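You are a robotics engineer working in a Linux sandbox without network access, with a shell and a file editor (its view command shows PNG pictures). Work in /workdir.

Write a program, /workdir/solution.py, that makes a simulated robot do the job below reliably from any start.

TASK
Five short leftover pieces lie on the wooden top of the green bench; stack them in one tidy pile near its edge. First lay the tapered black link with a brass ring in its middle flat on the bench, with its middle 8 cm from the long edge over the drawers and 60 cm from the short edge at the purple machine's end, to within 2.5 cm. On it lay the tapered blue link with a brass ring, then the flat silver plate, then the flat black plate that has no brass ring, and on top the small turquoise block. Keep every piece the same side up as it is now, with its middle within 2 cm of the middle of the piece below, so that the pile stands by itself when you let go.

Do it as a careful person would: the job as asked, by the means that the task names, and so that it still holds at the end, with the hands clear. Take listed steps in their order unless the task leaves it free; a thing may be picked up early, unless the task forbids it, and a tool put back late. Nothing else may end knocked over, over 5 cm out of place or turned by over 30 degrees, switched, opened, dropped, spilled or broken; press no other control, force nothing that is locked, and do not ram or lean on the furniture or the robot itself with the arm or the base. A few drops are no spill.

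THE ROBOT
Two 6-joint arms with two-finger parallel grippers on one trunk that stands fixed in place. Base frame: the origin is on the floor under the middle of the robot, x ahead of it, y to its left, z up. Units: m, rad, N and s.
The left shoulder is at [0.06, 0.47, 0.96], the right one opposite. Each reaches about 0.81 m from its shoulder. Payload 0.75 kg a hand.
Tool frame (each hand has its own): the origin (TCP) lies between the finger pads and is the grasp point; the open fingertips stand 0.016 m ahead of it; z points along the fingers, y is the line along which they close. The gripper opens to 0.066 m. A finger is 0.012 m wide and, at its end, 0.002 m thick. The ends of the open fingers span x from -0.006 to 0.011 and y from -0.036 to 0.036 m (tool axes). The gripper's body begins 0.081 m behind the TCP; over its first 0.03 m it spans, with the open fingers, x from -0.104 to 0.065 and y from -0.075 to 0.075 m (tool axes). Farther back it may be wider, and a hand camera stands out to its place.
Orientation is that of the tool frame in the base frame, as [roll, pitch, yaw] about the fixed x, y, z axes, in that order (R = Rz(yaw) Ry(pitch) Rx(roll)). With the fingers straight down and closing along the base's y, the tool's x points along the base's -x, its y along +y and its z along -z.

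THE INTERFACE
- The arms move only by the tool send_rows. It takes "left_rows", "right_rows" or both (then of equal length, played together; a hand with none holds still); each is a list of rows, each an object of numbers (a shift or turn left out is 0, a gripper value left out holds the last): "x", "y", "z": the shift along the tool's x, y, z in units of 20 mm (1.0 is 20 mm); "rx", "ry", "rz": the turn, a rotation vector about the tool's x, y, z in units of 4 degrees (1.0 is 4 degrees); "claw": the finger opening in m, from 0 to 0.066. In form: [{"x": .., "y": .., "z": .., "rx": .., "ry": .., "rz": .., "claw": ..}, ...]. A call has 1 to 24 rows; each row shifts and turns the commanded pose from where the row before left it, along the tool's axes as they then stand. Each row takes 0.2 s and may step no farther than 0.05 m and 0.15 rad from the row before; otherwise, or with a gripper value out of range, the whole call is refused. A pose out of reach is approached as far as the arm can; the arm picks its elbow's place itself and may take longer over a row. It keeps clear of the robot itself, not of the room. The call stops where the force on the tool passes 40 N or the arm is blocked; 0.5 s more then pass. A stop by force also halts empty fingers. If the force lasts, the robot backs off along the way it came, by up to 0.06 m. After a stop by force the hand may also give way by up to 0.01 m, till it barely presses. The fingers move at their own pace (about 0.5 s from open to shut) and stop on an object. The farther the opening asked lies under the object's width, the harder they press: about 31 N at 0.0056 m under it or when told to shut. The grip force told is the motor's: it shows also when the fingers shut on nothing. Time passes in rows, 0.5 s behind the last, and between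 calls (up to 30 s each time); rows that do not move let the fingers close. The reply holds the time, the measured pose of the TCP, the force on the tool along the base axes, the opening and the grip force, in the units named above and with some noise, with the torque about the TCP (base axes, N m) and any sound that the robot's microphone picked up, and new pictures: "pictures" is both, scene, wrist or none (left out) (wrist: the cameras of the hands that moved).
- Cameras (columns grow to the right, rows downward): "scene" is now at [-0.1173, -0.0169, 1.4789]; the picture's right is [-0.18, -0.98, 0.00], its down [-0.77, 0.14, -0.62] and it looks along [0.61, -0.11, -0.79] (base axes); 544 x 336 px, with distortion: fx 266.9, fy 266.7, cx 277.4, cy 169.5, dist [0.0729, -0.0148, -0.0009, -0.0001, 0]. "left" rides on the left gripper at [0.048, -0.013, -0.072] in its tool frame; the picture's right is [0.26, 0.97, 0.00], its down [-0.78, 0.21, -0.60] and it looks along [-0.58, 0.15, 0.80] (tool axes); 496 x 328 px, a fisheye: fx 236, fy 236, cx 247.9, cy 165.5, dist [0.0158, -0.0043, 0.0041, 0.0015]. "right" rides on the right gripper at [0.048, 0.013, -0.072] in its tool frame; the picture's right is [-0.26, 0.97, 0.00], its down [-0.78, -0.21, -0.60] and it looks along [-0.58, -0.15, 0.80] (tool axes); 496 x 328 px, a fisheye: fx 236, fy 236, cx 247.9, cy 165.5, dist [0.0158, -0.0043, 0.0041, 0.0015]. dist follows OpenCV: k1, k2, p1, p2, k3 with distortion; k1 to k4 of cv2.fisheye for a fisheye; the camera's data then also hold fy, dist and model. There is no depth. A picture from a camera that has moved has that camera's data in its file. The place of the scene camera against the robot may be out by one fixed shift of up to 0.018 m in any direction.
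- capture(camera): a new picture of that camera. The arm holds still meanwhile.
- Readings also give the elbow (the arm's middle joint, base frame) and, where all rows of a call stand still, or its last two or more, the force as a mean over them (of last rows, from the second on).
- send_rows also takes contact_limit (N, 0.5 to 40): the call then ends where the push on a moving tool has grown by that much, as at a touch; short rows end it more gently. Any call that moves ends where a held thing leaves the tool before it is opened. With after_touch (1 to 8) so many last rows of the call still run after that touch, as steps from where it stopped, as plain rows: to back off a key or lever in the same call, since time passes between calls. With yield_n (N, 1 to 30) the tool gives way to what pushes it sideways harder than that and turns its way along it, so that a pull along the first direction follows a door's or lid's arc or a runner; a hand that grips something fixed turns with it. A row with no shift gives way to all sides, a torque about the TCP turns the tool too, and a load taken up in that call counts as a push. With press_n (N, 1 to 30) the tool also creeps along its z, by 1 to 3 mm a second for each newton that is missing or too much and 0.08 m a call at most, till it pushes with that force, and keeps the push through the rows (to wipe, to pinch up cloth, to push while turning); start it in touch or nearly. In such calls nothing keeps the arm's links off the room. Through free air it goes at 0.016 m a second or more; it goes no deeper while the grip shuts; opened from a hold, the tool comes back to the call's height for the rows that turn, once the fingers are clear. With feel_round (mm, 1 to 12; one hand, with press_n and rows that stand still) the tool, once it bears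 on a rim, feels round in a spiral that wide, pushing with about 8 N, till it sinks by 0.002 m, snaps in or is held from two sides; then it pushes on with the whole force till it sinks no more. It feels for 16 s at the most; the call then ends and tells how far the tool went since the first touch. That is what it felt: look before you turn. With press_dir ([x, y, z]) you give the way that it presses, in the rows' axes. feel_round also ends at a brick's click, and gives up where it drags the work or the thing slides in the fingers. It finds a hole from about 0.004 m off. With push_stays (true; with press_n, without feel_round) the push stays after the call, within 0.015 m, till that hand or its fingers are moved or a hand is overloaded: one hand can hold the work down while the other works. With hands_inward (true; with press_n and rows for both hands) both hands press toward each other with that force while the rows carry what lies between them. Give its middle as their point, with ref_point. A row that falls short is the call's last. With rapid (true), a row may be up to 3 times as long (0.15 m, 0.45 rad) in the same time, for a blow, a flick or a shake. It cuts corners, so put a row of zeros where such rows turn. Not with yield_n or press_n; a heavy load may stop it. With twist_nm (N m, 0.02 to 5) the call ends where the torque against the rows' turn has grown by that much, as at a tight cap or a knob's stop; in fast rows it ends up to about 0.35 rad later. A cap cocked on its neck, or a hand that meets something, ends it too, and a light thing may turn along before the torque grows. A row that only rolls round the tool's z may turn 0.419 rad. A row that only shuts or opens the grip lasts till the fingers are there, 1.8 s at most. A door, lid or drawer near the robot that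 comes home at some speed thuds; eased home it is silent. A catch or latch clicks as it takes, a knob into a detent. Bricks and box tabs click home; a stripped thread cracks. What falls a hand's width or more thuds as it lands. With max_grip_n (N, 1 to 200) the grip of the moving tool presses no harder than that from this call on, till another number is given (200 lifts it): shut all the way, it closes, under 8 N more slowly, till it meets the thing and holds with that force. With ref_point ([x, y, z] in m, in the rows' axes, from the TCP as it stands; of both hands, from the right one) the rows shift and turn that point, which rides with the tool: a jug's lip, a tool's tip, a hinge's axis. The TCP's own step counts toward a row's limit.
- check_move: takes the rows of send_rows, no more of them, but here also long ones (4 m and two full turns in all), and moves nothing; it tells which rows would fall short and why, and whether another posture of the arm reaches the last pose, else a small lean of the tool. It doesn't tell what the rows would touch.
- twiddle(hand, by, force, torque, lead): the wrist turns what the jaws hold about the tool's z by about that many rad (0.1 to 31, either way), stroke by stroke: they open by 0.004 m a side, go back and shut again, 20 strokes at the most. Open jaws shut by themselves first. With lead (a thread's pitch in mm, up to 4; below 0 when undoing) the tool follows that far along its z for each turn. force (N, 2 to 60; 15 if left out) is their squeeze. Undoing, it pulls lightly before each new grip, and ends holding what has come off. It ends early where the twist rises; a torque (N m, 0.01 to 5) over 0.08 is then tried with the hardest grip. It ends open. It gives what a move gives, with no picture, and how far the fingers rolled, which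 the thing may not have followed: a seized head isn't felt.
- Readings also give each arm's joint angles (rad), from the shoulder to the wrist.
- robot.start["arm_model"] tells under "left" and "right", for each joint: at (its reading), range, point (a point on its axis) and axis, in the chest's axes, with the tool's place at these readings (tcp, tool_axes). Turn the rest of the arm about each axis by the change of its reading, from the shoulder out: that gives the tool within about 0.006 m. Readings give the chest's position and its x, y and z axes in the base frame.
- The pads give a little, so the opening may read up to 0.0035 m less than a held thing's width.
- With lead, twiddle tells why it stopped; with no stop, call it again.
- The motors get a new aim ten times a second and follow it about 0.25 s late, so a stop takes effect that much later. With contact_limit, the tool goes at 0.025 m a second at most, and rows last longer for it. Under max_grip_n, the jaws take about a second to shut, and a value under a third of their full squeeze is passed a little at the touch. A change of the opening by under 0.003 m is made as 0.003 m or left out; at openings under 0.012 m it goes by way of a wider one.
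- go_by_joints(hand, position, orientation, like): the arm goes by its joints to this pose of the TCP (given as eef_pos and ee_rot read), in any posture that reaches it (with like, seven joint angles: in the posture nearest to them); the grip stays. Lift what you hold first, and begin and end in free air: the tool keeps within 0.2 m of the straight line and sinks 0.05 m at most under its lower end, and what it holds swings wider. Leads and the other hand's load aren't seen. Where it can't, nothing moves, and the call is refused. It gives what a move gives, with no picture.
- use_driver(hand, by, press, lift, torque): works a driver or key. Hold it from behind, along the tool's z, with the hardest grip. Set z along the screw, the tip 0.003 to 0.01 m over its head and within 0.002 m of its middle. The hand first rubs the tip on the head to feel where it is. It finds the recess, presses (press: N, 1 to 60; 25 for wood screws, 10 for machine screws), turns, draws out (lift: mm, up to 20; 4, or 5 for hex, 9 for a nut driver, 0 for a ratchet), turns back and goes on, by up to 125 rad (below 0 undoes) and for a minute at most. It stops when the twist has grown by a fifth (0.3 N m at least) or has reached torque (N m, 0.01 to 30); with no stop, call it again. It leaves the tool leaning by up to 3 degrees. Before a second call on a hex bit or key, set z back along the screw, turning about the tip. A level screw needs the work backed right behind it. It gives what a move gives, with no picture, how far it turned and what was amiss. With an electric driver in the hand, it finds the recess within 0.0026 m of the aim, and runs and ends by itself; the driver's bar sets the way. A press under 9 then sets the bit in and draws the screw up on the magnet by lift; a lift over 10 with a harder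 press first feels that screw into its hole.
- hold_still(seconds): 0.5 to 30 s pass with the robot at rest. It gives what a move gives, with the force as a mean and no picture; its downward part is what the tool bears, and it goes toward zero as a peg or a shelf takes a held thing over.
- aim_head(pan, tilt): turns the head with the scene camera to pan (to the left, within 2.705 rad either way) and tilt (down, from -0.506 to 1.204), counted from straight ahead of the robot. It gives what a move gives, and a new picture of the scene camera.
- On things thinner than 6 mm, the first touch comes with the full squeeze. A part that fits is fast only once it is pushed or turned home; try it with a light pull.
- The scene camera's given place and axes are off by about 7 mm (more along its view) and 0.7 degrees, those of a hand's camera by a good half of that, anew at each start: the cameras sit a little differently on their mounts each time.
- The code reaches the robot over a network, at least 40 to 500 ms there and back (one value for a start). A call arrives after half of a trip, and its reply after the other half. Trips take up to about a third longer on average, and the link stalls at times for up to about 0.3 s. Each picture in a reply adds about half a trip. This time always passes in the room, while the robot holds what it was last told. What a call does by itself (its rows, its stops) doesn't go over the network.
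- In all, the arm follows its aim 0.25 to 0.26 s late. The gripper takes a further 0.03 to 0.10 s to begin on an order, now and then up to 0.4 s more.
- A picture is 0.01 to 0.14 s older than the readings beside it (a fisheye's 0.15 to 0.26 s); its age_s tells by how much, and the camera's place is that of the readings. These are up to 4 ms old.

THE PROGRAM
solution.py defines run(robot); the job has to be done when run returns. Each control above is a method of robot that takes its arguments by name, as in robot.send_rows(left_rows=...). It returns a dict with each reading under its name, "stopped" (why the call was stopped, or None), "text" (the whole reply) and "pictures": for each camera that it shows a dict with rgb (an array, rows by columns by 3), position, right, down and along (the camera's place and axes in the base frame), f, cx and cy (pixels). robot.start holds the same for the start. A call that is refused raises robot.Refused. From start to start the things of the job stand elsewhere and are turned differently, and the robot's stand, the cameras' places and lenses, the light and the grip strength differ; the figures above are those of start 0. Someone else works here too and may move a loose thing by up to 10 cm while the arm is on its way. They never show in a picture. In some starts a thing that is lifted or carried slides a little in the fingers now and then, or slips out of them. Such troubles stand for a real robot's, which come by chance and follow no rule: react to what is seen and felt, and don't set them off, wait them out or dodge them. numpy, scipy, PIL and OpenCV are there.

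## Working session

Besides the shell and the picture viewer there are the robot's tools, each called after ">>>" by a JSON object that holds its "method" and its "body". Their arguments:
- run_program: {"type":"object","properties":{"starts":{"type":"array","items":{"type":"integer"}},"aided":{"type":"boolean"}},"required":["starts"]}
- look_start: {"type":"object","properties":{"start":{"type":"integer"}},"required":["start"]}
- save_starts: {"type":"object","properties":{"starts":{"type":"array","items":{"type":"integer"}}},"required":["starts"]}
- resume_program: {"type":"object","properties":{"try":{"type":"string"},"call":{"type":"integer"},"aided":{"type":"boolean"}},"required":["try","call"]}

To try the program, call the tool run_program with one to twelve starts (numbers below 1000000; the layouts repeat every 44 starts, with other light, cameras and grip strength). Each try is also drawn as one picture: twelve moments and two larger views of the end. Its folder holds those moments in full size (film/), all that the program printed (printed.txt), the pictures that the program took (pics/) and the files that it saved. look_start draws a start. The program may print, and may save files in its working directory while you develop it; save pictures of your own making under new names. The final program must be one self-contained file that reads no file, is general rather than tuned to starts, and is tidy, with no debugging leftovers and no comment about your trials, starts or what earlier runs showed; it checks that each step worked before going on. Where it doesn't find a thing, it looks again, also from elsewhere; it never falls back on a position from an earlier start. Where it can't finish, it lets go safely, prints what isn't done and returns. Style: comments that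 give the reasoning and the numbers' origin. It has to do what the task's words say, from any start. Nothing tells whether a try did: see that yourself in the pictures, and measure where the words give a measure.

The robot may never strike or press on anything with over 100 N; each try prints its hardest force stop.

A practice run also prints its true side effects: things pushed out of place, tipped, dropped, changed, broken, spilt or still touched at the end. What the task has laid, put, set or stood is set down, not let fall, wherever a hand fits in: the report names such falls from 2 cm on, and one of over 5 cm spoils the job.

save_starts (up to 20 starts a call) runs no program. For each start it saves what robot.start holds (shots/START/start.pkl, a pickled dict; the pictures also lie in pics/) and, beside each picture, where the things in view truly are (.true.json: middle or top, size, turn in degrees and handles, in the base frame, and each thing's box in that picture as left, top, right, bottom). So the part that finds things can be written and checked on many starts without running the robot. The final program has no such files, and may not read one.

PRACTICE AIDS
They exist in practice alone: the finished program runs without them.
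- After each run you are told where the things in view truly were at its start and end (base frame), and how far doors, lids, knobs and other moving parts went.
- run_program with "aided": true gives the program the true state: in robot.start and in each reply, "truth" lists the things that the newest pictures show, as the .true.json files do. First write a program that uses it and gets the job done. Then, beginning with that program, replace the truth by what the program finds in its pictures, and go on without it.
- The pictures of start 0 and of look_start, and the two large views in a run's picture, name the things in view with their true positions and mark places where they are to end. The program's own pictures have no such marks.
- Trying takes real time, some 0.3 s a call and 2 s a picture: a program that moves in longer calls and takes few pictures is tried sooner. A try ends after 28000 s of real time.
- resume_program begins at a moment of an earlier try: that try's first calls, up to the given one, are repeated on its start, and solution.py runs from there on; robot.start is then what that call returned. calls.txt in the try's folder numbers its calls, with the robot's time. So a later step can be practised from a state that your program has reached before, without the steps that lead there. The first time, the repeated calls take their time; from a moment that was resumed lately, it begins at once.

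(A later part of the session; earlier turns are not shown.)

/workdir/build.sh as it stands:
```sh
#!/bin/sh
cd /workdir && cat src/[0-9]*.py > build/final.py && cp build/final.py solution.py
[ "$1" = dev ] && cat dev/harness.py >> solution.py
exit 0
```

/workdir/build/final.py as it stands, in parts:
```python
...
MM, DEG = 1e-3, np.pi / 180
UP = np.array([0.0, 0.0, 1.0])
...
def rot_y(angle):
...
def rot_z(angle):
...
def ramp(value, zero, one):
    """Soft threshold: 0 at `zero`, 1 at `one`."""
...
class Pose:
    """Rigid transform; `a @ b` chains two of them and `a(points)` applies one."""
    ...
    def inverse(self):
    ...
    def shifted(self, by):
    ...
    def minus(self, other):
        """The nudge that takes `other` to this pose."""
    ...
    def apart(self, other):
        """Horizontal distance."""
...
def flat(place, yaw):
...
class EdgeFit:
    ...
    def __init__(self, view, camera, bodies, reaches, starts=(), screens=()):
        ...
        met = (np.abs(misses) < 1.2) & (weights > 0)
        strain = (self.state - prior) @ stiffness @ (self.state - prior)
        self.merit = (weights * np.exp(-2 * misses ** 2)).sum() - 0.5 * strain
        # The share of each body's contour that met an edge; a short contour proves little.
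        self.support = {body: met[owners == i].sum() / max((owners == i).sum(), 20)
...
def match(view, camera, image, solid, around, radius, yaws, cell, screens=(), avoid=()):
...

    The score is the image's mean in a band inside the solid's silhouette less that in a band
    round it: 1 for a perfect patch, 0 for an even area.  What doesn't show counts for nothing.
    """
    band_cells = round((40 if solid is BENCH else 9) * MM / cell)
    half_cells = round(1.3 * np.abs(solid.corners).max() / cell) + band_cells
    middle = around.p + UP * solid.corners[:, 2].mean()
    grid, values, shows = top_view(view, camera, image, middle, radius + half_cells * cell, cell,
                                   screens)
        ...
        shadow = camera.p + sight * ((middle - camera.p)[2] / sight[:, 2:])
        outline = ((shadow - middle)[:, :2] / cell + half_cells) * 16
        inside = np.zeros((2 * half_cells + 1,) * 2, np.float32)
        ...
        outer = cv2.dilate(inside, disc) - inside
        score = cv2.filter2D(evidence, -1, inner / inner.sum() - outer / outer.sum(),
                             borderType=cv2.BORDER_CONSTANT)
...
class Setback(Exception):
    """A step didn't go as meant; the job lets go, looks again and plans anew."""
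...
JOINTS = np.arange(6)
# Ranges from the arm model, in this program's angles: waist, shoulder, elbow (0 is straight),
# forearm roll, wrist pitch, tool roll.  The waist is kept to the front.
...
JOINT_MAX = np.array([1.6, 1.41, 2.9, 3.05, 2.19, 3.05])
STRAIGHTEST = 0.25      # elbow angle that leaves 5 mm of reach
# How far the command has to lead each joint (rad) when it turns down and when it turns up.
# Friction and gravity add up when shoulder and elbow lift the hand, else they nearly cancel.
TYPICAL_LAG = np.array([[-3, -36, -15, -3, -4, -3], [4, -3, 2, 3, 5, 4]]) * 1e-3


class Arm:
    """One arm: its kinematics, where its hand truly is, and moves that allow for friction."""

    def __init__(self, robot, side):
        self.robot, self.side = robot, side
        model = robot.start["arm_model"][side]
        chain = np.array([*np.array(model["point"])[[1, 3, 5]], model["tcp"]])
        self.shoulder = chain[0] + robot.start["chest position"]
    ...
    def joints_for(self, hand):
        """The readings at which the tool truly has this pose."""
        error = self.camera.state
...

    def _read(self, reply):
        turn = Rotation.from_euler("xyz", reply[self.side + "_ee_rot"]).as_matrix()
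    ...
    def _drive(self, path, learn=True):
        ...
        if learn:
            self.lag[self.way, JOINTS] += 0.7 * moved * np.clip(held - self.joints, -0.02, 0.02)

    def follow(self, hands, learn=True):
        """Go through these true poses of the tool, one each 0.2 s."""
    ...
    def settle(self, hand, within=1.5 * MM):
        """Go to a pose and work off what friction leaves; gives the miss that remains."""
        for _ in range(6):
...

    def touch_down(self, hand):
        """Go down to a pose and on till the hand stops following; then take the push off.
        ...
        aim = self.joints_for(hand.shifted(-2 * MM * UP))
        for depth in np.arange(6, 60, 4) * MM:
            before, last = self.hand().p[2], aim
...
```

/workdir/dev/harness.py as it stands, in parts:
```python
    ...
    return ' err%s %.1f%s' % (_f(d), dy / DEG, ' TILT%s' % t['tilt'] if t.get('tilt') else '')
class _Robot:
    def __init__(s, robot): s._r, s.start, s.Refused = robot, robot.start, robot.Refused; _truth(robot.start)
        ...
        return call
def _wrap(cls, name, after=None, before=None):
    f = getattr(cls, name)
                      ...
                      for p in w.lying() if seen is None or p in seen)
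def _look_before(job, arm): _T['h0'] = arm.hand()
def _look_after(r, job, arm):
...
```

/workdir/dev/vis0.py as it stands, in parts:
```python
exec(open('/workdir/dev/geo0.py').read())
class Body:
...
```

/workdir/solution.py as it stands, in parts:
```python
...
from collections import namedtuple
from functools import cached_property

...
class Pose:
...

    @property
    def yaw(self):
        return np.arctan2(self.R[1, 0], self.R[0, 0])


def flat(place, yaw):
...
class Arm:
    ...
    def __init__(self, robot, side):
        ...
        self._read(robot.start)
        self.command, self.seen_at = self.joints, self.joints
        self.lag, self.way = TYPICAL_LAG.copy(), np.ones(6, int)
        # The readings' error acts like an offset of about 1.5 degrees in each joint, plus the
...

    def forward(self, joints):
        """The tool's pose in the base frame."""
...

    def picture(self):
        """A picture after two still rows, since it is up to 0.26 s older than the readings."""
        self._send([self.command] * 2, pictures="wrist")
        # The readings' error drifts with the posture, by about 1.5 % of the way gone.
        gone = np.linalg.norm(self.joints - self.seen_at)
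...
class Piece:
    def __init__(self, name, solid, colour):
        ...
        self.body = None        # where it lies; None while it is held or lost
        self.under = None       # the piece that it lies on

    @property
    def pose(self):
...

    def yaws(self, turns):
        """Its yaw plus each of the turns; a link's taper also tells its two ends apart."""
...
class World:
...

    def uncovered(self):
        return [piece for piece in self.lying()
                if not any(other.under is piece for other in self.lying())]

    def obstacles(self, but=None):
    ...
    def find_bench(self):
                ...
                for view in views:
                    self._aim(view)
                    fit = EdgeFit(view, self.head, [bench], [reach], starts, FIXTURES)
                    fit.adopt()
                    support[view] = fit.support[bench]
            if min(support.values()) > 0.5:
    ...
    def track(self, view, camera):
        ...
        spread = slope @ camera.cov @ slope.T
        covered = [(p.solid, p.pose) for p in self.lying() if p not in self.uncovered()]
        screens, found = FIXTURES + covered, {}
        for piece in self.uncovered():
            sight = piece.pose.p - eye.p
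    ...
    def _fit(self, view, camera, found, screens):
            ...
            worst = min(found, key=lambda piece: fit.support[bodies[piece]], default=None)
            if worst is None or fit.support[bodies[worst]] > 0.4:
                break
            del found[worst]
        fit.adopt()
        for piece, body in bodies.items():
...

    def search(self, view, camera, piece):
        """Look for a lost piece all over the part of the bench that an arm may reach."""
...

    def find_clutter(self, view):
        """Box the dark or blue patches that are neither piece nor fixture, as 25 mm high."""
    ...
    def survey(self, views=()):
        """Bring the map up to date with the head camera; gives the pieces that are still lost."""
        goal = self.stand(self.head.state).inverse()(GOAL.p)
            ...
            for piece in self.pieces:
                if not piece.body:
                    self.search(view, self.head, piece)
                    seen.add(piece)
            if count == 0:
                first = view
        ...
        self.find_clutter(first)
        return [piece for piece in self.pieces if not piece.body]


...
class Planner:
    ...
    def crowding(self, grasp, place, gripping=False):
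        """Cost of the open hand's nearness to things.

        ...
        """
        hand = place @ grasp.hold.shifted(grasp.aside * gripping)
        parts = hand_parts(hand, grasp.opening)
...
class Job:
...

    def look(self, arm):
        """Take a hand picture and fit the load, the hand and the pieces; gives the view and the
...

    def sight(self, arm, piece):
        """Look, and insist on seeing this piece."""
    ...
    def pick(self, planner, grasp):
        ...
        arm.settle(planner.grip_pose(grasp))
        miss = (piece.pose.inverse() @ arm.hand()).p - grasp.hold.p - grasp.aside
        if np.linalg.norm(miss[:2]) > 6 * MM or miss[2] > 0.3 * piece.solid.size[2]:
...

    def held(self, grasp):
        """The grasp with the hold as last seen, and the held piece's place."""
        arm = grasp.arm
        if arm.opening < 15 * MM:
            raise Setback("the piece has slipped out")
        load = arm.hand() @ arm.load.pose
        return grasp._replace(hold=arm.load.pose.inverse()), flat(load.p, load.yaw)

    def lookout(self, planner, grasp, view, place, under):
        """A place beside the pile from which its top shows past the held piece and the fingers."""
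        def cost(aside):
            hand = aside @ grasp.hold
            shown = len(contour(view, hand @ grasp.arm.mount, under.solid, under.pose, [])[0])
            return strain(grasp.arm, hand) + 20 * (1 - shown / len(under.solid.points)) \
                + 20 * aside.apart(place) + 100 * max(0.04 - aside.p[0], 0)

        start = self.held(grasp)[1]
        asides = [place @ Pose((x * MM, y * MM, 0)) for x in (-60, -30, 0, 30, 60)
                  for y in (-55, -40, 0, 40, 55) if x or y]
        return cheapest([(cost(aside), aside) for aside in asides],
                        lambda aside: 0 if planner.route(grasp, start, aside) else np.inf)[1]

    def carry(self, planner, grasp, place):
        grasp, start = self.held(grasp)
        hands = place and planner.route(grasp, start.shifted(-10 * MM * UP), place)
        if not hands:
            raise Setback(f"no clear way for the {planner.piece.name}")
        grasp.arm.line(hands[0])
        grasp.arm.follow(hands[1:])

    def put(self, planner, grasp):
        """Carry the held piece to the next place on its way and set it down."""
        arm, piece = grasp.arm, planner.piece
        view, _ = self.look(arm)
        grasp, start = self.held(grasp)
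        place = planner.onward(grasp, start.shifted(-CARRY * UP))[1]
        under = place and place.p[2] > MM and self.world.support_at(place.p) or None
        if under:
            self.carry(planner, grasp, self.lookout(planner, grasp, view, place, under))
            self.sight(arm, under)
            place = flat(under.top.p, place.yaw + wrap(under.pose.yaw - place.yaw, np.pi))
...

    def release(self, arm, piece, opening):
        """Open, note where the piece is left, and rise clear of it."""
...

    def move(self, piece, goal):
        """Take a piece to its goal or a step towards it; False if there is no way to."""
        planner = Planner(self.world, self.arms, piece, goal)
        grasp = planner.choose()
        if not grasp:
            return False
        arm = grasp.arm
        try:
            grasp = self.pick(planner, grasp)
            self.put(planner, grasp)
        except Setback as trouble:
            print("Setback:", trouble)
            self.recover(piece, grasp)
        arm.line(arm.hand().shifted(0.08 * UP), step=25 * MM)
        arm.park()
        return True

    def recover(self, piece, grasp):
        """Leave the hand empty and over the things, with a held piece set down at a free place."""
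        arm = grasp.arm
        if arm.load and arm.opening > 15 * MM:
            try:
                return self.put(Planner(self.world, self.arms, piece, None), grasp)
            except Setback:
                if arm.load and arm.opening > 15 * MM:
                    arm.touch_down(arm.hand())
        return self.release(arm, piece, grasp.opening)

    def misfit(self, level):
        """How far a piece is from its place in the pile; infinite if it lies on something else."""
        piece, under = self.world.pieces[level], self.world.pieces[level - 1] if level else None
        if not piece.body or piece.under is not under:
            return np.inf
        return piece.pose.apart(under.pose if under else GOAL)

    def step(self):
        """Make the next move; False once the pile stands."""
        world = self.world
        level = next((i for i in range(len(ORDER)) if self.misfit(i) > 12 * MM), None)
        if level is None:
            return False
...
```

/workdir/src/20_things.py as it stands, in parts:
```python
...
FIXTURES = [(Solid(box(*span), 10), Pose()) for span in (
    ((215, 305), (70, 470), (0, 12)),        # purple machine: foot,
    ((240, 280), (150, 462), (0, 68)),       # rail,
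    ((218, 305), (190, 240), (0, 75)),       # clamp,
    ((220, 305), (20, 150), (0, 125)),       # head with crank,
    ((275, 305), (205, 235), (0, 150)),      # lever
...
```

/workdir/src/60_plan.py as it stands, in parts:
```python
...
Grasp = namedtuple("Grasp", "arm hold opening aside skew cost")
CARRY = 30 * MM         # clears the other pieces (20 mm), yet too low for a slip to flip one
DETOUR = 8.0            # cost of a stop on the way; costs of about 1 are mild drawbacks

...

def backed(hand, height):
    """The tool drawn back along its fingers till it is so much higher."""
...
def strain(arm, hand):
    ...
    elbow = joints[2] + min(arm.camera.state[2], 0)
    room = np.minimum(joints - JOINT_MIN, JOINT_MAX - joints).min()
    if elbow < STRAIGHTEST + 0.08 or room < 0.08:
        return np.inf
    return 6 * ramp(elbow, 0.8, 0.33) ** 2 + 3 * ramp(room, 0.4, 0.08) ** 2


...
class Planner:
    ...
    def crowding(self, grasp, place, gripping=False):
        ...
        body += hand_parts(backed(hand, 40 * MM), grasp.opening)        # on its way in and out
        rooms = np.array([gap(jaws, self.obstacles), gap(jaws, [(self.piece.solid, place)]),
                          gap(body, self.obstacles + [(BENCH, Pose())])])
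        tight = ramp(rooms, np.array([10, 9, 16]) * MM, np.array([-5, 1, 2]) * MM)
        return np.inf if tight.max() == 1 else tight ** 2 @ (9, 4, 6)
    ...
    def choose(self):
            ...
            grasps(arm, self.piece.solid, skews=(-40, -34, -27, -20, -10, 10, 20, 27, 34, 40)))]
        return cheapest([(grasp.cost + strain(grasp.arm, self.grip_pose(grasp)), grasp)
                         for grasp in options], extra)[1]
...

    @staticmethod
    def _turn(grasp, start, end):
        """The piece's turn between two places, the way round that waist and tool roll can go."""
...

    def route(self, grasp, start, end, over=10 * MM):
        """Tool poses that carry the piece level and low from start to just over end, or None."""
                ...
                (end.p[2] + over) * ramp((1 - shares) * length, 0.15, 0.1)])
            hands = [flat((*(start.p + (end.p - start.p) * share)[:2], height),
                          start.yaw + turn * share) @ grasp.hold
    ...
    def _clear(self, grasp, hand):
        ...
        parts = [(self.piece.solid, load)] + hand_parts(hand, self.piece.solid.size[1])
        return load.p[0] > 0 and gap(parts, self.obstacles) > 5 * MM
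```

```bash
cd /workdir; cat dev/ed.py; cat > /tmp/e1.py <<'EOF'
import sys; sys.path.insert(0,'/workdir/dev')
from ed import *
import glob
F=lambda n: glob.glob('/workdir/src/%s*'%n)[0]
# fixtures
sub(F('20'),"((215, 305), (70, 470), (0, 12)),  ","((210, 310), (70, 470), (0, 20)),  ")
sub(F('20'),"((240, 280), (150, 462), (0, 68)), ","((232, 288), (150, 462), (0, 68)), ")
sub(F('20'),"((218, 305), (190, 240), (0, 75)), ","((212, 305), (190, 240), (0, 75)), ")
sub(F('20'),"((220, 305), (20, 150), (0, 125)), ","((215, 305), (20, 150), (0, 125)), ")

# vision: match on the top face
sub(F('30'),'''    The score is the image's mean in a band inside the solid's silhouette less that in a band
    round it: 1 for a perfect patch, 0 for an even area.  What doesn't show counts for nothing.
''','''    The score is the image's mean on the solid's top less that in a band round its silhouette:
    1 for a perfect patch, 0 for an even area.  The sides, which may mirror the wood, and what
    doesn't show count for nothing.
''')
sub(F('30'),'''    middle = around.p + UP * solid.corners[:, 2].mean()
''','''    height = solid.corners[:, 2].max()
    middle = around.p + UP * height
    disc = cv2.getStructuringElement(cv2.MORPH_ELLIPSE, (2 * band_cells + 1,) * 2)
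''')
cut(F('30'),"        outline = ((shadow - middle)","        score = cv2.filter2D",'''        outline = (((shadow - middle)[:, :2] / cell + half_cells) * 16).astype(np.int32)
        face, whole = (cv2.fillConvexPoly(np.zeros((2 * half_cells + 1,) * 2, np.float32),
                                          cv2.convexHull(corners), 1, shift=4)
                       for corners in (outline[solid.corners[:, 2] == height], outline))
        inner = face - cv2.erode(face, disc) if solid is BENCH else face
        outer = cv2.dilate(whole, disc) - whole
''')
sub(F('30'),'''        strain = (self.state - prior) @ stiffness @ (self.state - prior)
        self.merit = (weights * np.exp(-2 * misses ** 2)).sum() - 0.5 * strain
''','''        # How far, in squared standard deviations, the fit has taken things from what was known.
        strains = (self.state - prior) * (stiffness @ (self.state - prior))
        self.camera_strain = strains[self.slots[camera]].sum()
        self.merit = (weights * np.exp(-2 * misses ** 2)).sum() - 0.5 * strains.sum()
''')

# arm
cut(F('40'),"# Ranges from the arm model","STRAIGHTEST =",'''# The ranges of the arm model less 0.04 rad, in this program's angles: waist (kept to the front),
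# shoulder, elbow (0 is straight), forearm roll, wrist pitch, tool roll.
JOINT_MIN = np.array([-1.6, -1.56, 0.04, -3.01, 0.1, -3.01])
JOINT_MAX = np.array([1.6, 1.37, 2.86, 3.01, 2.15, 3.01])
''')
sub(F('40'),'''[4, -3, 2, 3, 5, 4]]) * 1e-3

''','''[4, -3, 2, 3, 5, 4]]) * 1e-3
# How much that may vary; a joint that falls further short is blocked and mustn't be pushed.
LAG_SPREAD = np.array([[6, 25, 12, 8, 10, 10], [6, 10, 10, 8, 10, 10]]) * 1e-3


def leeway(joints):
    """How far the joints stay from the ends of their ranges."""
    return np.minimum(joints - JOINT_MIN, JOINT_MAX - joints).min()

''')
cut(F('40'),'        """The readings at which the tool truly','    def _read','''        """The readings at which the tool truly has this pose, or comes near it."""
        error = self.camera.state
        joints = self.inverse(self.stand.inverse() @ hand.shifted(-error[6:]),
                              STRAIGHTEST + max(error[2], 0))
        return np.clip(joints - error[:6], JOINT_MIN, JOINT_MAX)

''')
sub(F('40'),'''np.clip(held - self.joints, -0.02, 0.02)
''','''np.clip(held - self.joints, -0.02, 0.02)
            self.lag = np.clip(self.lag, TYPICAL_LAG - LAG_SPREAD, TYPICAL_LAG + LAG_SPREAD)
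''')
cut(F('40'),'        """Go to a pose and work off','    def touch_down','''        """Go to a pose and work off what friction leaves."""
        for _ in range(6):
            self.line(hand, step=8 * MM)
            miss = np.linalg.norm(self.hand().p - hand.p)
            if miss < within:
                return
        if miss > within + 5 * MM:
            raise Setback(f"the {self.side} hand is held up")

''')
sub(F('40'),"np.arange(6, 60, 4) * MM","np.arange(6, 100, 4) * MM")

# planner
sub(F('60'),'''CARRY = 30 * MM         # clears the other pieces (20 mm), yet too low for a slip to flip one
''','''DIP = 12 * MM           # how far friction may let a moving hand sink under its path
CARRY = 30 * MM         # covers that dip and a slide in the fingers, yet keeps a slip's fall short
''')
sub(F('60'),'''    room = np.minimum(joints - JOINT_MIN, JOINT_MAX - joints).min()
    if elbow < STRAIGHTEST + 0.08 or room < 0.08:
        return np.inf
    return 6 * ramp(elbow, 0.8, 0.33) ** 2 + 3 * ramp(room, 0.4, 0.08) ** 2
''','''    if elbow < STRAIGHTEST + 0.08 or leeway(joints) < 0.04:
        return np.inf
    return 6 * ramp(elbow, 0.8, 0.33) ** 2 + 3 * ramp(leeway(joints), 0.36, 0.04) ** 2
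''')
sub(F('60'),'''def backed(hand''','''def presses(arm, solid):
    """Ways to set the fingertips on the piece's top, on either side of its hole."""
    for yaw, lean in itertools.product((0, 90, 180, 270), (0, 12, 22, 30, 40)):
        turn = rot_z(yaw * DEG) @ rot_y(lean * DEG) @ FINGERS_DOWN
        tips = UP * (solid.size[2] + TIP_HALF_WIDTH * np.sin(lean * DEG))
        yield Grasp(arm, Pose(tips - TIP_AHEAD * turn[:, 2], turn), 16 * MM, np.zeros(3), 0,
                    3 * (lean / 40) ** 2)


def backed(hand''')
sub(F('60'),'''        rooms = np.array([gap(jaws, self.obstacles), gap(jaws, [(self.piece.solid, place)]),
                          gap(body, self.obstacles + [(BENCH, Pose())])])
''','''        straddled = [(self.piece.solid, place)] if grasp.opening > self.piece.solid.size[1] else []
        rooms = np.array([gap(jaws, self.obstacles), gap(jaws, straddled),
                          gap(body, self.obstacles + [(BENCH, Pose())])])
''')
sub(F('60'),"np.array([-5, 1, 2]) * MM)","np.array([-2, 1, 2]) * MM)")
cut(F('60'),"        return cheapest([(grasp.cost + strain(grasp.arm, self.grip_pose","    @staticmethod\n    def _turn",'''        return self._best(options, extra)

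    def _best(self, options, extra):
        """The cheapest of these grasps, where each failure of a like one counts against it."""
        def cost(grasp):
            hand = self.grip_pose(grasp)
            failures = sum(arm is grasp.arm and np.linalg.norm(hand.minus(tried)[3:]) < 20 * DEG
                           for arm, tried in self.piece.failures())
            return grasp.cost + strain(grasp.arm, hand) + 4 * failures

        return cheapest([(cost(grasp), grasp) for grasp in options], extra)[1]

    def slide(self):
        """A way to press on the piece and the shift that gives it the most room; None if none."""
        start, solid = self.piece.pose, self.piece.solid

        def room(shift):
            return gap([(solid, start.shifted(shift))], self.obstacles)

        shifts = [rot_z(way * DEG) @ (length, 0, 0)
                  for way in range(0, 360, 30) for length in (0.025, 0.04, 0.06)]
        # Its middle stays 4 cm inside the bench, and it comes no nearer to anything on the way.
        least = min(room(0), 10 * MM) - MM
        shifts = [shift for shift in shifts if (start.p + shift)[0] > 0.04
                  and all(room(shift * share) > least for share in (0.2, 0.5, 0.75, 1))]
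        if self.piece.under or not shifts:
            return None, None
        shift = max(shifts, key=lambda shift: room(shift) - 0.1 * np.linalg.norm(shift)
                    - 0.05 * start.shifted(shift).apart(GOAL))
        end = start.shifted(shift)
        return self._best([press for arm in self.arms for press in presses(arm, solid)],
                          lambda press: strain(press.arm, end @ press.hold)
                          + self.crowding(press, start) + self.crowding(press, end)), shift

    def grip_pose(self, grasp):
        return self.piece.pose @ grasp.hold.shifted(grasp.aside)

    def hover(self, grasp):
        """A pose behind the grip that is clear of things by more than the arm may be off."""
        arm = grasp.arm
        hands = [arm.hand(arm.joints_for(backed(self.grip_pose(grasp), height)))
                 for height in np.arange(0.08, 0.17, 0.02)]
        return max(hands, key=lambda hand: gap(hand_parts(hand, grasp.opening), self.obstacles))

''')
cut(F('60'),"    def route(self","            hands = [flat(",'''    def route(self, grasp, start, end):
        """Tool poses that carry the piece level and low from over start to over end, or None."""
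        arm, turn, length = grasp.arm, self._turn(grasp, start, end), end.apart(start)
        shares = np.linspace(0, 1, 2 + int(max(length / 0.02, abs(turn) / 0.1)))
        for low in CARRY + np.array([0, 10, 25, 50]) * MM:
            # It climbs only on the last 18 cm, to be over a pile by the last 12.
            heights = np.maximum.reduce([
                np.full(len(shares), low),
                (start.p[2] + CARRY) * ramp(shares * length, 0.3, 0.12),
                (end.p[2] + CARRY) * ramp((1 - shares) * length, 0.3, 0.12)])
''')
sub(F('60'),"# It climbs only on the last 18 cm, to be over a pile by the last 12.","# It climbs late, but is over a pile's top from 12 cm before it.")
sub(F('60'),'''            if np.abs(np.diff(path, axis=0)).max() > 0.5 or (path < JOINT_MIN).any() \\
                    or (path > JOINT_MAX).any():
                return None
            if all(self._clear(grasp, arm.hand(joints)) for joints in path[1::2]):
''','''            if np.abs(np.diff(path, axis=0)).max() > 0.5 or leeway(path) <= 0:
                return None
            if all(self._clear(grasp, arm.hand(joints).shifted(-DIP * UP)) for joints in path[1::2]):
''')
sub(F('60'),"gap(parts, self.obstacles) > 5 * MM","gap(parts, self.obstacles) > 3 * MM")
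EOF
python3 /tmp/e1.py; grep -n "def choose" -A16 src/60*
```

```text
def sub(f,a,b):
    f='/workdir/src/'+f if '/' not in f else f
    s=open(f).read(); assert s.count(a)==1,(f,s.count(a),a); open(f,'w').write(s.replace(a,b))
def cut(f,a,z,b):
    """replace from the start of a up to the start of z"""
    f='/workdir/src/'+f if '/' not in f else f
    s=open(f).read(); assert s.count(a)==1,(f,s.count(a),a); i=s.index(a); j=s.index(z,i+1) if z else len(s); open(f,'w').write(s[:i]+b+s[j:])
164:    def choose(self):
165-        """The best grasp on the piece as it lies, or None."""
166-        start = self.piece.pose
167-        if self.goal and not self.ends:
168-            return None
169-
170-        def extra(grasp):
171-            cost = self.crowding(grasp, start, gripping=True)
172-            return cost + self.onward(grasp, start)[0] if np.isfinite(cost) else cost
173-
174-        options = [grasp for arm in self.arms for grasp in itertools.chain(
175-            grasps(arm, self.piece.solid, asides=(-7, -4, 0, 4, 7)),
176-            grasps(arm, self.piece.solid, skews=(-40, -34, -27, -20, -10, 10, 20, 27, 34, 40)))]
177-        return self._best(options, extra)
178-
179-    def _best(self, options, extra):
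180-        """The cheapest of these grasps, where each failure of a like one counts against it."""
```

```bash
cd /workdir; cat > /tmp/e2.py <<'EOF'
import sys; sys.path.insert(0,'/workdir/dev')
from ed import *
import glob
F=lambda n: glob.glob('/workdir/src/%s*'%n)[0]
sub(F('60'),"np.array([-2, 1, 2]) * MM)","np.array([1, 1, 2]) * MM)")
cut(F('60'),'        """Cost of the open hand','        hand = place @ grasp.hold.shifted','''        """Cost of the open hand's nearness to other things, the piece itself and the bench."""
''')
# world
sub(F('50'),'''        self.under = None       # the piece that it lies on
''','''        self.under = None       # the piece that it lies on
        self.attempts = []      # the failed ones, as (arm, tool pose)
''')
sub(F('50'),'''    def yaws(self''','''    def failures(self):
        """The failed attempts on it where it lies now."""
        return [(arm, hand) for arm, hand in self.attempts if hand.apart(self.pose) < 25 * MM]

    def yaws(self''')
sub(F('50'),'''    def uncovered(self):
        return [piece for piece in self.lying()
                if not any(other.under is piece for other in self.lying())]
''','''    def upon(self, piece):
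        return next((other for other in self.lying() if other.under is piece), None)

    def uncovered(self):
        return [piece for piece in self.lying() if not self.upon(piece)]

    def covered(self):
        return [piece for piece in self.lying() if self.upon(piece)]
''')
sub(F('50'),'''        covered = [(p.solid, p.pose) for p in self.lying() if p not in self.uncovered()]
        screens, found = FIXTURES + covered, {}
''','''        screens, found = FIXTURES + [(piece.solid, piece.pose) for piece in self.covered()], {}
''')
sub(F('50'),'''            if worst is None or fit.support[bodies[worst]] > 0.4:
                break
            del found[worst]
''','''            # A fit that needs the camera far from its place has taken one edge or height for another.
            if fit.camera_strain < 60 and (not found or fit.support[bodies[worst]] > 0.4):
                break
            if not found:
                return set()
            del found[worst]
''')
cut(F('50'),"    def search(self","    def find_clutter",'''    def search(self, view, camera, piece, around=flat((0.2, 0.7, 0), 0), radius=0.6):
        """Look for a lost piece on the bare bench, by default wherever an arm may reach."""
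        image, screens, avoid = view.likeness[piece.colour], self.obstacles(), []
        for _ in range(3):
            # The silhouette changes with the place, so match coarsely, then again on the spot.
            _, rough = match(view, camera.pose, image, piece.solid, around, radius,
                             np.arange(0, 180, 10) * DEG, 2.5 * MM, screens, avoid)
            piece.lay(rough)
            score, pose = match(view, camera.pose, image, piece.solid, rough, 10 * MM,
                                piece.yaws(np.arange(-9, 10, 3) * DEG), 1.5 * MM, screens, avoid)
            piece.lay(pose, doubt=10 * MM)
            if score < 0.4:
                break
            if shows_brass(view, camera.pose, piece.top) == (piece.solid in TURNED) \\
                    and piece in self._fit(view, camera, {piece: pose}, screens):
                return True
            avoid.append(pose.p)
        piece.body = None
        return False

    def find_strays(self, view):
        """A covered piece that shows beside the pile is out of it, and those above lie lower."""
        for piece in self.covered():
            stray = Piece(piece.name, piece.solid, piece.colour)
            if self.search(view, self.head, stray, flat((*piece.pose.p[:2], 0), 0), 0.15):
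                above, below = self.upon(piece), piece.under
                piece.body, piece.solid, piece.under = stray.body, stray.solid, None
                while above:
                    above.lay(above.pose, below, doubt=8 * MM)
                    above, below = self.upon(above), above

''')
sub(F('50'),"image, screens, avoid = view.likeness[piece.colour], self.obstacles(), []","image, avoid = view.likeness[piece.colour], []\n        screens = FIXTURES + [(other.solid, other.pose) for other in self.lying()]")
sub(F('50'),'''            self._aim(view)
            seen |= self.track(view, self.head)
            # A piece''','''            self._aim(view)
            self.find_strays(view)
            seen |= self.track(view, self.head)
            # A piece''')
sub(F('50'),'''                if not piece.body:
                    self.search(view, self.head, piece)
                    seen.add(piece)
''','''                if not piece.body and self.search(view, self.head, piece):
                    seen.add(piece)
''')
sub(F('50'),'''with the head camera; gives the pieces that are still lost."""''','''with the head camera, turning it for what isn't found."""''')
sub(F('50'),'''        return [piece for piece in self.pieces if not piece.body]
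''','')

# job
cut(F('70'),"    def look(self, arm):","    @staticmethod",'''    def picture(self, arm):
        """A hand picture, with the held piece found in it and, like the fingers, ruled out."""
        view = arm.picture()
        view.cover(fingers(arm.opening), arm.mount)
        if arm.load:
            self.gauge_load(arm, view)
            view.cover([(arm.load.solid, arm.load.pose)], arm.mount)
        return view

    def look(self, arm, piece=None):
        """Bring the hand's and the pieces' places up to date; insist on seeing the given piece."""
        view = self.picture(arm)
        if piece not in self.world.track(view, arm.camera) | {None}:
            arm.doubt(0.5)
            raise Setback(f"the {piece.name} isn't where it was")
        return view

''')
cut(F('70'),"    def sight(self","        miss = (piece.pose",'''    def approach(self, planner, grasp, height):
        """Bring the open fingers to this height over the grasp, looking on the way.

        The first look is from high enough for any error of the arm, the second from close by.
        """
        arm, piece = grasp.arm, planner.piece
        arm.grip(grasp.opening)
        arm.reach_out(planner.hover(grasp))
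        self.look(arm, piece)
        if not np.isfinite(strain(arm, planner.grip_pose(grasp))):
            raise Setback(f"the {piece.name} is out of this grip's reach")
        arm.settle(backed(planner.grip_pose(grasp), height + 12 * MM), 4 * MM)
        self.look(arm, piece)
        arm.settle(backed(planner.grip_pose(grasp), height))

    def slide(self, planner, press, shift):
        """Draw the piece along the bench under the fingertips, which grip better than wood."""
        arm = press.arm
        self.approach(planner, press, 10 * MM)
        arm.touch_down(planner.grip_pose(press))
        # Aiming 12 mm too low presses with about 10 N, and keeps some of it through any dip.
        pressed = arm.hand().shifted(-12 * MM * UP)
        arm.follow([pressed.shifted(shift * share) for share in np.linspace(0, 1, 12)], learn=False)
        planner.piece.lay(planner.piece.pose.shifted(shift), doubt=12 * MM)
        arm.line(backed(arm.hand(), 0.05), step=7 * MM, learn=False)
        self.look(arm)

    def pick(self, planner, grasp):
        """Grip the piece and lift it; gives the grasp as it has turned out."""
        arm, piece = grasp.arm, planner.piece
        self.approach(planner, grasp, piece.solid.size[2] + 3 * MM)
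        arm.line(planner.grip_pose(grasp), step=4 * MM)
        self.look(arm, piece)
        arm.settle(planner.grip_pose(grasp))
''')
cut(F('70'),"    def held(self","    def release(self",'''    def held(self, grasp):
        """The grasp with the hold as last seen, and the held piece's place."""
        arm = grasp.arm
        if not arm.holding:
            raise Setback("the piece has slipped out")
        load = arm.hand() @ arm.load.pose
        return grasp._replace(hold=arm.load.pose.inverse()), flat(load.p, load.yaw)

    def lookout(self, planner, grasp, view, place, under):
        """A place beside the pile from which its top shows past the held piece and the fingers."""
        def cost(aside):
            hand = aside.shifted(CARRY * UP) @ grasp.hold
            shown = len(contour(view, hand @ grasp.arm.mount, under.solid, under.pose, [])[0])
            return strain(grasp.arm, hand) + 20 * (1 - shown / len(under.solid.points)) \\
                + 20 * aside.apart(place) + 100 * max(0.04 - aside.p[0], 0)

        start = self.held(grasp)[1].shifted(-CARRY * UP)
        asides = [place @ Pose((x * MM, y * MM, 0)) for x in (-60, -30, 0, 30, 60)
                  for y in (-55, -40, 0, 40, 55) if x or y]
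        return cheapest([(cost(aside), aside) for aside in asides],
                        lambda aside: 0 if planner.route(grasp, start, aside) else np.inf)[1]

    def carry(self, planner, grasp, place):
        """Take the held piece to the carrying height over a place."""
        grasp, start = self.held(grasp)
        hands = planner.route(grasp, start.shifted(-CARRY * UP), place) if place else None
        if not hands:
            raise Setback(f"no clear way for the {planner.piece.name}")
        grasp.arm.settle(hands[0], 6 * MM)
        grasp.arm.follow(hands[1:])

    def bring(self, grasp, place, height, within=1.5 * MM):
        """Settle the held piece at this height over a place nearby."""
        grasp.arm.settle(place.shifted(height * UP) @ self.held(grasp)[0].hold, within)

    def put(self, planner, grasp):
        """Carry the held piece to the next place on its way and set it down."""
        arm, piece = grasp.arm, planner.piece
        view = self.look(arm)
        grasp, start = self.held(grasp)
        place = planner.onward(grasp, start.shifted(-CARRY * UP))[1]
        if place and place.p[2] > MM:
            under = self.world.support_at(place.p)
            aside = self.lookout(planner, grasp, view, place, under)
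            self.carry(planner, grasp, aside)
            self.look(arm, under)
            place = flat(under.top.p, place.yaw + wrap(under.pose.yaw - place.yaw, np.pi))
            # Gain the full height before crossing over the pile.
            self.bring(grasp, aside, CARRY, 5 * MM)
            self.bring(grasp, place, CARRY, 5 * MM)
            self.picture(arm)
        else:
            self.carry(planner, grasp, place)
            self.look(arm)
        # The piece may slide to the last, so check it as it stands, before letting go.
        for _ in range(3):
            self.bring(grasp, place, 12 * MM)
            arm.touch_down(place @ self.held(grasp)[0].hold)
            self.picture(arm)
            standing = self.held(grasp)[1]
            if standing.apart(place) < 5 * MM and abs(standing.p[2] - place.p[2]) < 6 * MM:
                break
            arm.line(arm.hand().shifted(20 * MM * UP), step=5 * MM)
        else:
            raise Setback(f"the {piece.name} doesn't come to rest at its place")
        self.release(arm, piece, grasp.opening)
        self.look(arm)

''')
cut(F('70'),"    def move(self","    def misfit",'''    def move(self, piece, goal):
        """Take a piece to its goal or a step towards it; False if there is no way to.

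        A piece with no room for the fingers, or one that they keep missing, is first slid clear.
        """
        planner = Planner(self.world, self.arms, piece, goal)
        if goal and not planner.ends:
            return False
        grasp, shift = planner.choose() if len(piece.failures()) % 3 < 2 else None, None
        if not grasp:
            grasp, shift = planner.slide()
        grasp = grasp or planner.choose()
        if not grasp:
            return False
        arm, attempt = grasp.arm, planner.grip_pose(grasp)
        piece.attempts.append((arm, attempt))
        try:
            if shift is None:
                grasp = self.pick(planner, grasp)
                piece.attempts.pop()
                self.put(planner, grasp)
            else:
                self.slide(planner, grasp, shift)
        except Setback as trouble:
            print("Setback:", trouble)
            self.recover(piece, grasp)
        arm.line(arm.hand().shifted(0.08 * UP), step=25 * MM)
        arm.park()
        return True

    def recover(self, piece, grasp):
        """Leave the hand empty and over the things, with a held piece set down at a free place."""
        arm = grasp.arm
        with suppress(Setback):
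            if arm.holding:
                self.put(Planner(self.world, self.arms, piece, None), grasp)
                return
        with suppress(Setback):
            if arm.holding:
                arm.touch_down(arm.hand())
        self.release(arm, piece, grasp.opening)

''')
sub(F('00'),"from functools","from contextlib import suppress\nfrom functools")
sub(F('40'),'''    def forward(self''','''    @property
    def holding(self):
        return self.load is not None and self.opening > 15 * MM     # half the narrowest piece

    def forward(self''')
cut(F('40'),"        # The readings' error drifts","        self.seen_at = self.joints\n",'''        self.doubt(min(np.linalg.norm(self.joints - self.seen_at), 1))
''')
sub(F('40'),'''    def picture(self''','''    def doubt(self, gone):
        """The readings' error drifts with the posture, by about 1.5 % of the way gone (rad)."""
        self.camera.loosen([2e-3 + 0.015 * gone] * 6 + [(0.5 + 2 * gone) * MM] * 3)

    def picture(self''')
sub(F('60'),'''        if self.goal and not self.ends:
            return None

''','\n')
sub(F('60'),'''        return self._best([press for arm in self.arms for press in presses(arm, solid)],
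                          lambda press: strain(press.arm, end @ press.hold)
                          + self.crowding(press, start) + self.crowding(press, end)), shift
''','''        press = self._best([press for arm in self.arms for press in presses(arm, solid)],
                           lambda press: strain(press.arm, end @ press.hold)
                           + self.crowding(press, start) + self.crowding(press, end))
        return press, shift if press else None
''')
EOF
python3 /tmp/e2.py
python3 - <<'EOF'
import re
p='/workdir/dev/harness.py'; s=open(p).read()
a=s.index("class _Robot:"); b=s.index("def _wrap(")
s=s[:a]+'''_SENDS, _SNAPS = [], []
class _Robot:
    def __init__(s, robot): s._r, s.start, s.Refused = robot, robot.start, robot.Refused; _truth(robot.start)
    def __getattr__(s, name):
        def call(**k):
            try: r = getattr(s._r, name)(**k)
            except s.Refused as e:
                _CALLS.append(name); _log('REFUSED', name, e); raise
            _CALLS.append(name)
            if r.get('pictures'): _truth(r)
            if r.get('stopped'): _log('STOPPED', r['stopped'][:110])
            extra = [l for l in r['text'].split('\\n') if l.strip() and not l.startswith(('t:', 'left_', 'right_', 'chest', 'head'))]
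            if extra and extra[0][:40] not in _T.setdefault('texts', set()) or r.get('sound'):
                _T['texts'].add(extra[0][:40]); _log('TEXT', ' / '.join(extra)[:200], r.get('sound'))
            return r
        return call
'''+s[b:]
a=s.index("def _look_before"); 
s=s[:a]+'''def _snap(w, view, camera, arm):
    _SNAPS.append(dict(call=len(_CALLS), told=view.told.p, state=camera.state, cov=camera.cov, truth=_T.get('now'), frame=_T['frame'],
        guess=(w.guess.p, w.guess.R), arm=arm and dict(side=arm.side, joints=arm.joints, mount=(arm.mount.p, arm.mount.R), stand=(arm.stand.p, arm.stand.R), opening=arm.opening,
            load=arm.load and (_T['piece'].name, arm.load.solid is LINK_TURNED, arm.load.pose.p, arm.load.pose.R)),
        pieces=[p.body and (p.pose.p, p.pose.R, p.body.cov, p.solid is LINK_TURNED, p.under and p.under.name) for p in w.pieces]))
def _arm_of(camera): return next((a for a in _T['job'].arms if a.camera is camera), None)
def _track_before(w, view, camera):
    arm = _arm_of(camera); _snap(w, view, camera, arm); _T['strains'] = []
    if arm: _T['h0'] = arm.hand()
def _load(arm):
    L = arm.hand() @ arm.load.pose
    return ' LOAD%s tilt%s%s' % (_f(L.p), _f(L.R[2, :2], 1 / DEG), _err(_T['piece'].name, arm.load.solid, L))
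def _track_after(r, w, view, camera):
    arm = _arm_of(camera)
    if not arm:
        if max(_T['strains'][1::2]) > 15: _log('head strains', _f(_T['strains'][1::2], 1, 0))
        return
    h = arm.hand(); s = 'look %s hand%s moved%s%s strain%s' % (arm.side[0], _f(h.p, d=0), _f(h.minus(_T['h0'])[:3]), _f(h.minus(_T['h0'])[3:], 1 / DEG), _f(_T['strains'][1::2], 1, 0))
    _log(s + (_load(arm) if arm.load else ''), '::', _pieces(w, r))
_wrap(Job, '__init__', lambda r, job, robot: _T.update(job=job))
_wrap(EdgeFit, '__init__', lambda r, fit, *a: _T.setdefault('strains', []).append(fit.camera_strain))
_wrap(World, 'track', _track_after, _track_before)
_wrap(Job, 'gauge_load', lambda r, arm, view: _log('  load state', _f(arm.load.state[:3]), _f(arm.load.state[3:], 1 / DEG), 'open %.1f' % (arm.opening * 1e3), _load(arm)))
_wrap(World, 'survey', lambda r, w, *a: _log('SURVEY', _pieces(w), 'lost', [p.name for p in w.pieces if not p.body], 'clutter', len(w.clutter)))
_wrap(World, 'search', lambda r, w, view, camera, piece, *a: r and piece not in w.pieces and _log('STRAY', piece.name, _f(piece.pose.p)))
def _pick_before(job, pl, g, shift=None):
    _T['piece'] = pl.piece; h = pl.grip_pose(g)
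    _log('PICK' if shift is None else 'SLIDE' + _f(shift), pl.piece.name, g.arm.side, 'lean %.0f skew %d aside %.0f' % (np.arcsin(h.R[2, 0]) / DEG, g.skew, np.linalg.norm(g.aside) * 1e3), 'q', _f(g.arm.joints_for(h), 1, 2))
_wrap(Job, 'pick', None, _pick_before)
_wrap(Job, 'slide', None, _pick_before)
_wrap(Job, 'put', None, lambda job, pl, g: _log('PUT skew', g.skew))
_wrap(Job, 'carry', lambda r, job, pl, g, place: _log('  carried to', _f(place.p, d=0), '%.0f' % (place.yaw / DEG)))
_wrap(Arm, 'settle', lambda r, arm, hand, *a: _log('  settle n%d first' % len(_T['misses']), _T['misses'][0], 'miss', _f(arm.hand().minus(hand)[:3]), 'lag', _f(arm.lag[:, 1:3], d=0)), lambda *a: _T.update(misses=[]))
_wrap(Arm, 'line', lambda r, arm, hand, *a, **k: _T.setdefault('misses', []).append(_f(arm.hand().minus(hand)[:3], d=0)))
_wrap(Arm, 'touch_down', lambda r, arm, hand: _log('  touch miss', _f(arm.hand().minus(hand)[:3]), 'F', arm.reply[arm.side + '_contact_force']))
_wrap(Arm, 'grip', lambda r, arm, o: _log('  grip %.0f -> %.1f' % (o * 1e3, arm.opening * 1e3), 'hand', _f(arm.hand().p)))
_wrap(Arm, 'calibrate', lambda r, arm: _log('mount', arm.side, _f(arm.mount.p - _T['m0'].p)), lambda arm: _T.update(m0=arm.mount))
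_wrap(Arm, '_send', lambda r, arm, commands, *a, **k: _SENDS[-1].update(after=arm.joints, F=arm.reply[arm.side + '_contact_force']),
      lambda arm, commands, *a, **k: _SENDS.append(dict(call=len(_CALLS), side=arm.side, before=arm.joints, command=arm.command, path=np.array(commands), load=bool(arm.load), z=arm.hand().p[2])))
_run = run
def run(robot):
    t0 = _time.process_time()
    try: _run(_Robot(robot))
    except Exception: _log(_tb.format_exc()); raise
    finally:
        _log('cpu %.0f' % (_time.process_time() - t0))
        open('log.txt', 'w').write('\\n'.join(_LINES) + '\\n')
        _pickle.dump((_SENDS, _SNAPS), open('log.pkl', 'wb'))
'''
open(p,'w').write(s)
EOF
./build.sh dev; python3 -c "import ast;ast.parse(open('solution.py').read())"; export PYTHONPATH=$PYTHONPATH:dev; (python3 dev/t_vis.py 2>&1 | tail -12) & python3 dev/t_plan.py 0 1 5 6 9 14; wait
```

```text
0 f0.35 e-0.60 blal r l35 s0 a0 e0.62>e1.05 turn0 c0.3 1s | blul l l22 s0 a0 e1.09>e0.76 turn0 c1.0 2s | silp r l22 s0 a0 e1.52>e0.73 turn0 c1.0 4s | blap l l22 s0 a0 e0.92>e0.70 turn90 c2.5 6s | turb l l40 s0 a0 e0.73>e1.03 turn0 c3.7 2s
1 f0.30 e-0.60 blal r l12 s0 a0 e1.50>e0.82 turn0 c0.4 1s | blul l l12 s0 a0 e1.70>e0.78 turn0 c0.7 2s | silver plate:NONE(1s) | FAIL there is no way to bring the silver plate to the pile
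5 f0.35 e-0.50 blal l l30 s0 a0 e0.86>e1.35 turn0 c0.2 1s | blul l l0 s0 a0 e1.43>e0.85 turn0 c0.4 1s | silver plate:NONE(1s) | FAIL there is no way to bring the silver plate to the pile
6 f0.35 e-0.50 blal l l12 s0 a0 e0.92>e1.10 turn0 c0.3 0s | blul l l0 s0 a7 e1.24>e0.85 turn0 c0.6 9s | silp r l12 s0 a0 e0.74>e0.89 STOP(0.08,0.40) turn45 c11.2 7s | silp l l-40 s0 a0 e0.80>e1.42 turn-45 c0.7 7s | blap l l0 s0 a0 e1.59>e0.78 turn90 c1.2 2s | turb l l-45 s20 a0 e0.68>e1.55 STOP(0.16,0.70) turn0 c12.5 12s | turb l l12 s0 a0 e1.03>e0.97 turn0 c3.7 6s
9 f0.25 e-0.65 blal r l0 s0 a0 e1.05>e1.05 turn0 c0.1 0s | blul l l22 s0 a0 e1.22>e0.93 turn0 c0.8 2s | silver plate:NONE(1s) | FAIL there is no way to bring the silver plate to the pile
14 f0.30 e-0.55 blal l l0 s0 a0 e0.96>e0.85 turn0 c0.1 0s | blul l l0 s0 a0 e1.46>e0.82 turn0 c0.4 0s | silver plate:NONE(1s) | FAIL there is no way to bring the silver plate to the pile
start11 stand err [ 6.8 -1.4] -0.2 head [-10.7   9.    2.4] [0.1 0.1 0.1] t 0.5 7.3 [0.36, 0.93, 0.92, 0.88, 0.88, 0.9, 0.92, 0.9, 0.92, 0.94, 0.94] clutter [[156.0, 1108.0]]
     [-1.1 -0.5  0.4] [-1.   0.9 -0.3] [-0.8 -0.8 -0.6] [0.1 1.2 0.5] [ 0.1  1.2 -0.4]
start13 stand err [-9.3  0.5] -1.1 head [ 5.6  9.9 16.4] [ 0.3  0.4 -0.4] t 0.4 7.0 [0.35, 0.91, 0.9, 0.9, 0.89, 0.9, 0.93, 0.89, 0.93, 0.93, 0.92] clutter [[204.0, 1108.0]]
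     [-0.6  0.5 -0. ] [-1.2  0.6  0. ] [-1.  -0.7 -0.4] [-0.4  0.1  0.6] [-0.5 -0.  -0.4]
start17 stand err [ -4.5 -11.3] -1.3 head [ 5.3 -1.6  0.9] [ 0.  -0.3  0.2] t 0.5 7.8 [0.37, 0.94, 0.93, 0.88, 0.88, 0.89, 0.92, 0.75, 0.77, 0.94, 0.93] clutter [[104.0, 1144.0]]
     [-1.1 -0.6 -0.3] [-1.4 -0.4 -0.4] [-0.7 -1.2  0. ] [-1.  -0.7  0.7] [-0.7  0.8  0.2]
start5 stand err [ -0.8 -11.3] 0.2 head [-0.9 -3.3  6.2] [-0.4  0.3 -0.3] t 0.5 9.0 [0.26, 0.86, 0.86, 0.88, 0.88, 0.74, 0.74, 0.86, 0.89, 0.92, 0.91] clutter [[90.0, 1190.0], [98.0, 1146.0], [64.0, 1094.0]]
     [-1.7 -2.   0. ] [-2.3 -1.6 -0.1] [-1.5 -2.   0.2] [-1.1 -1.9  1.2] [-0.8 -2.5 -1.1]
start7 stand err [-5.5  3.8] -0.3 head [-2.2  2.9 -2. ] [ 0.1 -0.   0.1] t 0.5 6.3 [0.38, 0.93, 0.92, 0.92, 0.91, 0.79, 0.82, 0.88, 0.91, 0.92, 0.91] clutter [[102.0, 1176.0]]
     [-1.1 -0.5  0.2] [-1.8 -0.6 -0.1] [-0.7 -0.3 -0.4] [-0.1 -0.4  0.6] [-0.9 -1.  -0.6]
start9 stand err [-1.4  7.1] 0.1 head [4.6 7.2 6.3] [ 0.2  0.1 -0.2] t 0.5 4.7 [0.4, 0.91, 0.9, 0.83, 0.83, 0.79, 0.82, 0.88, 0.9, 0.92, 0.9] clutter [[154.0, 1108.0]]
     [-1.3 -0.6  0.2] [-0.7  0.3 -0. ] [-0.1 -0.9 -0.1] [-0.5 -0.2  0.8] [-0.  -0.7 -0.6]
```

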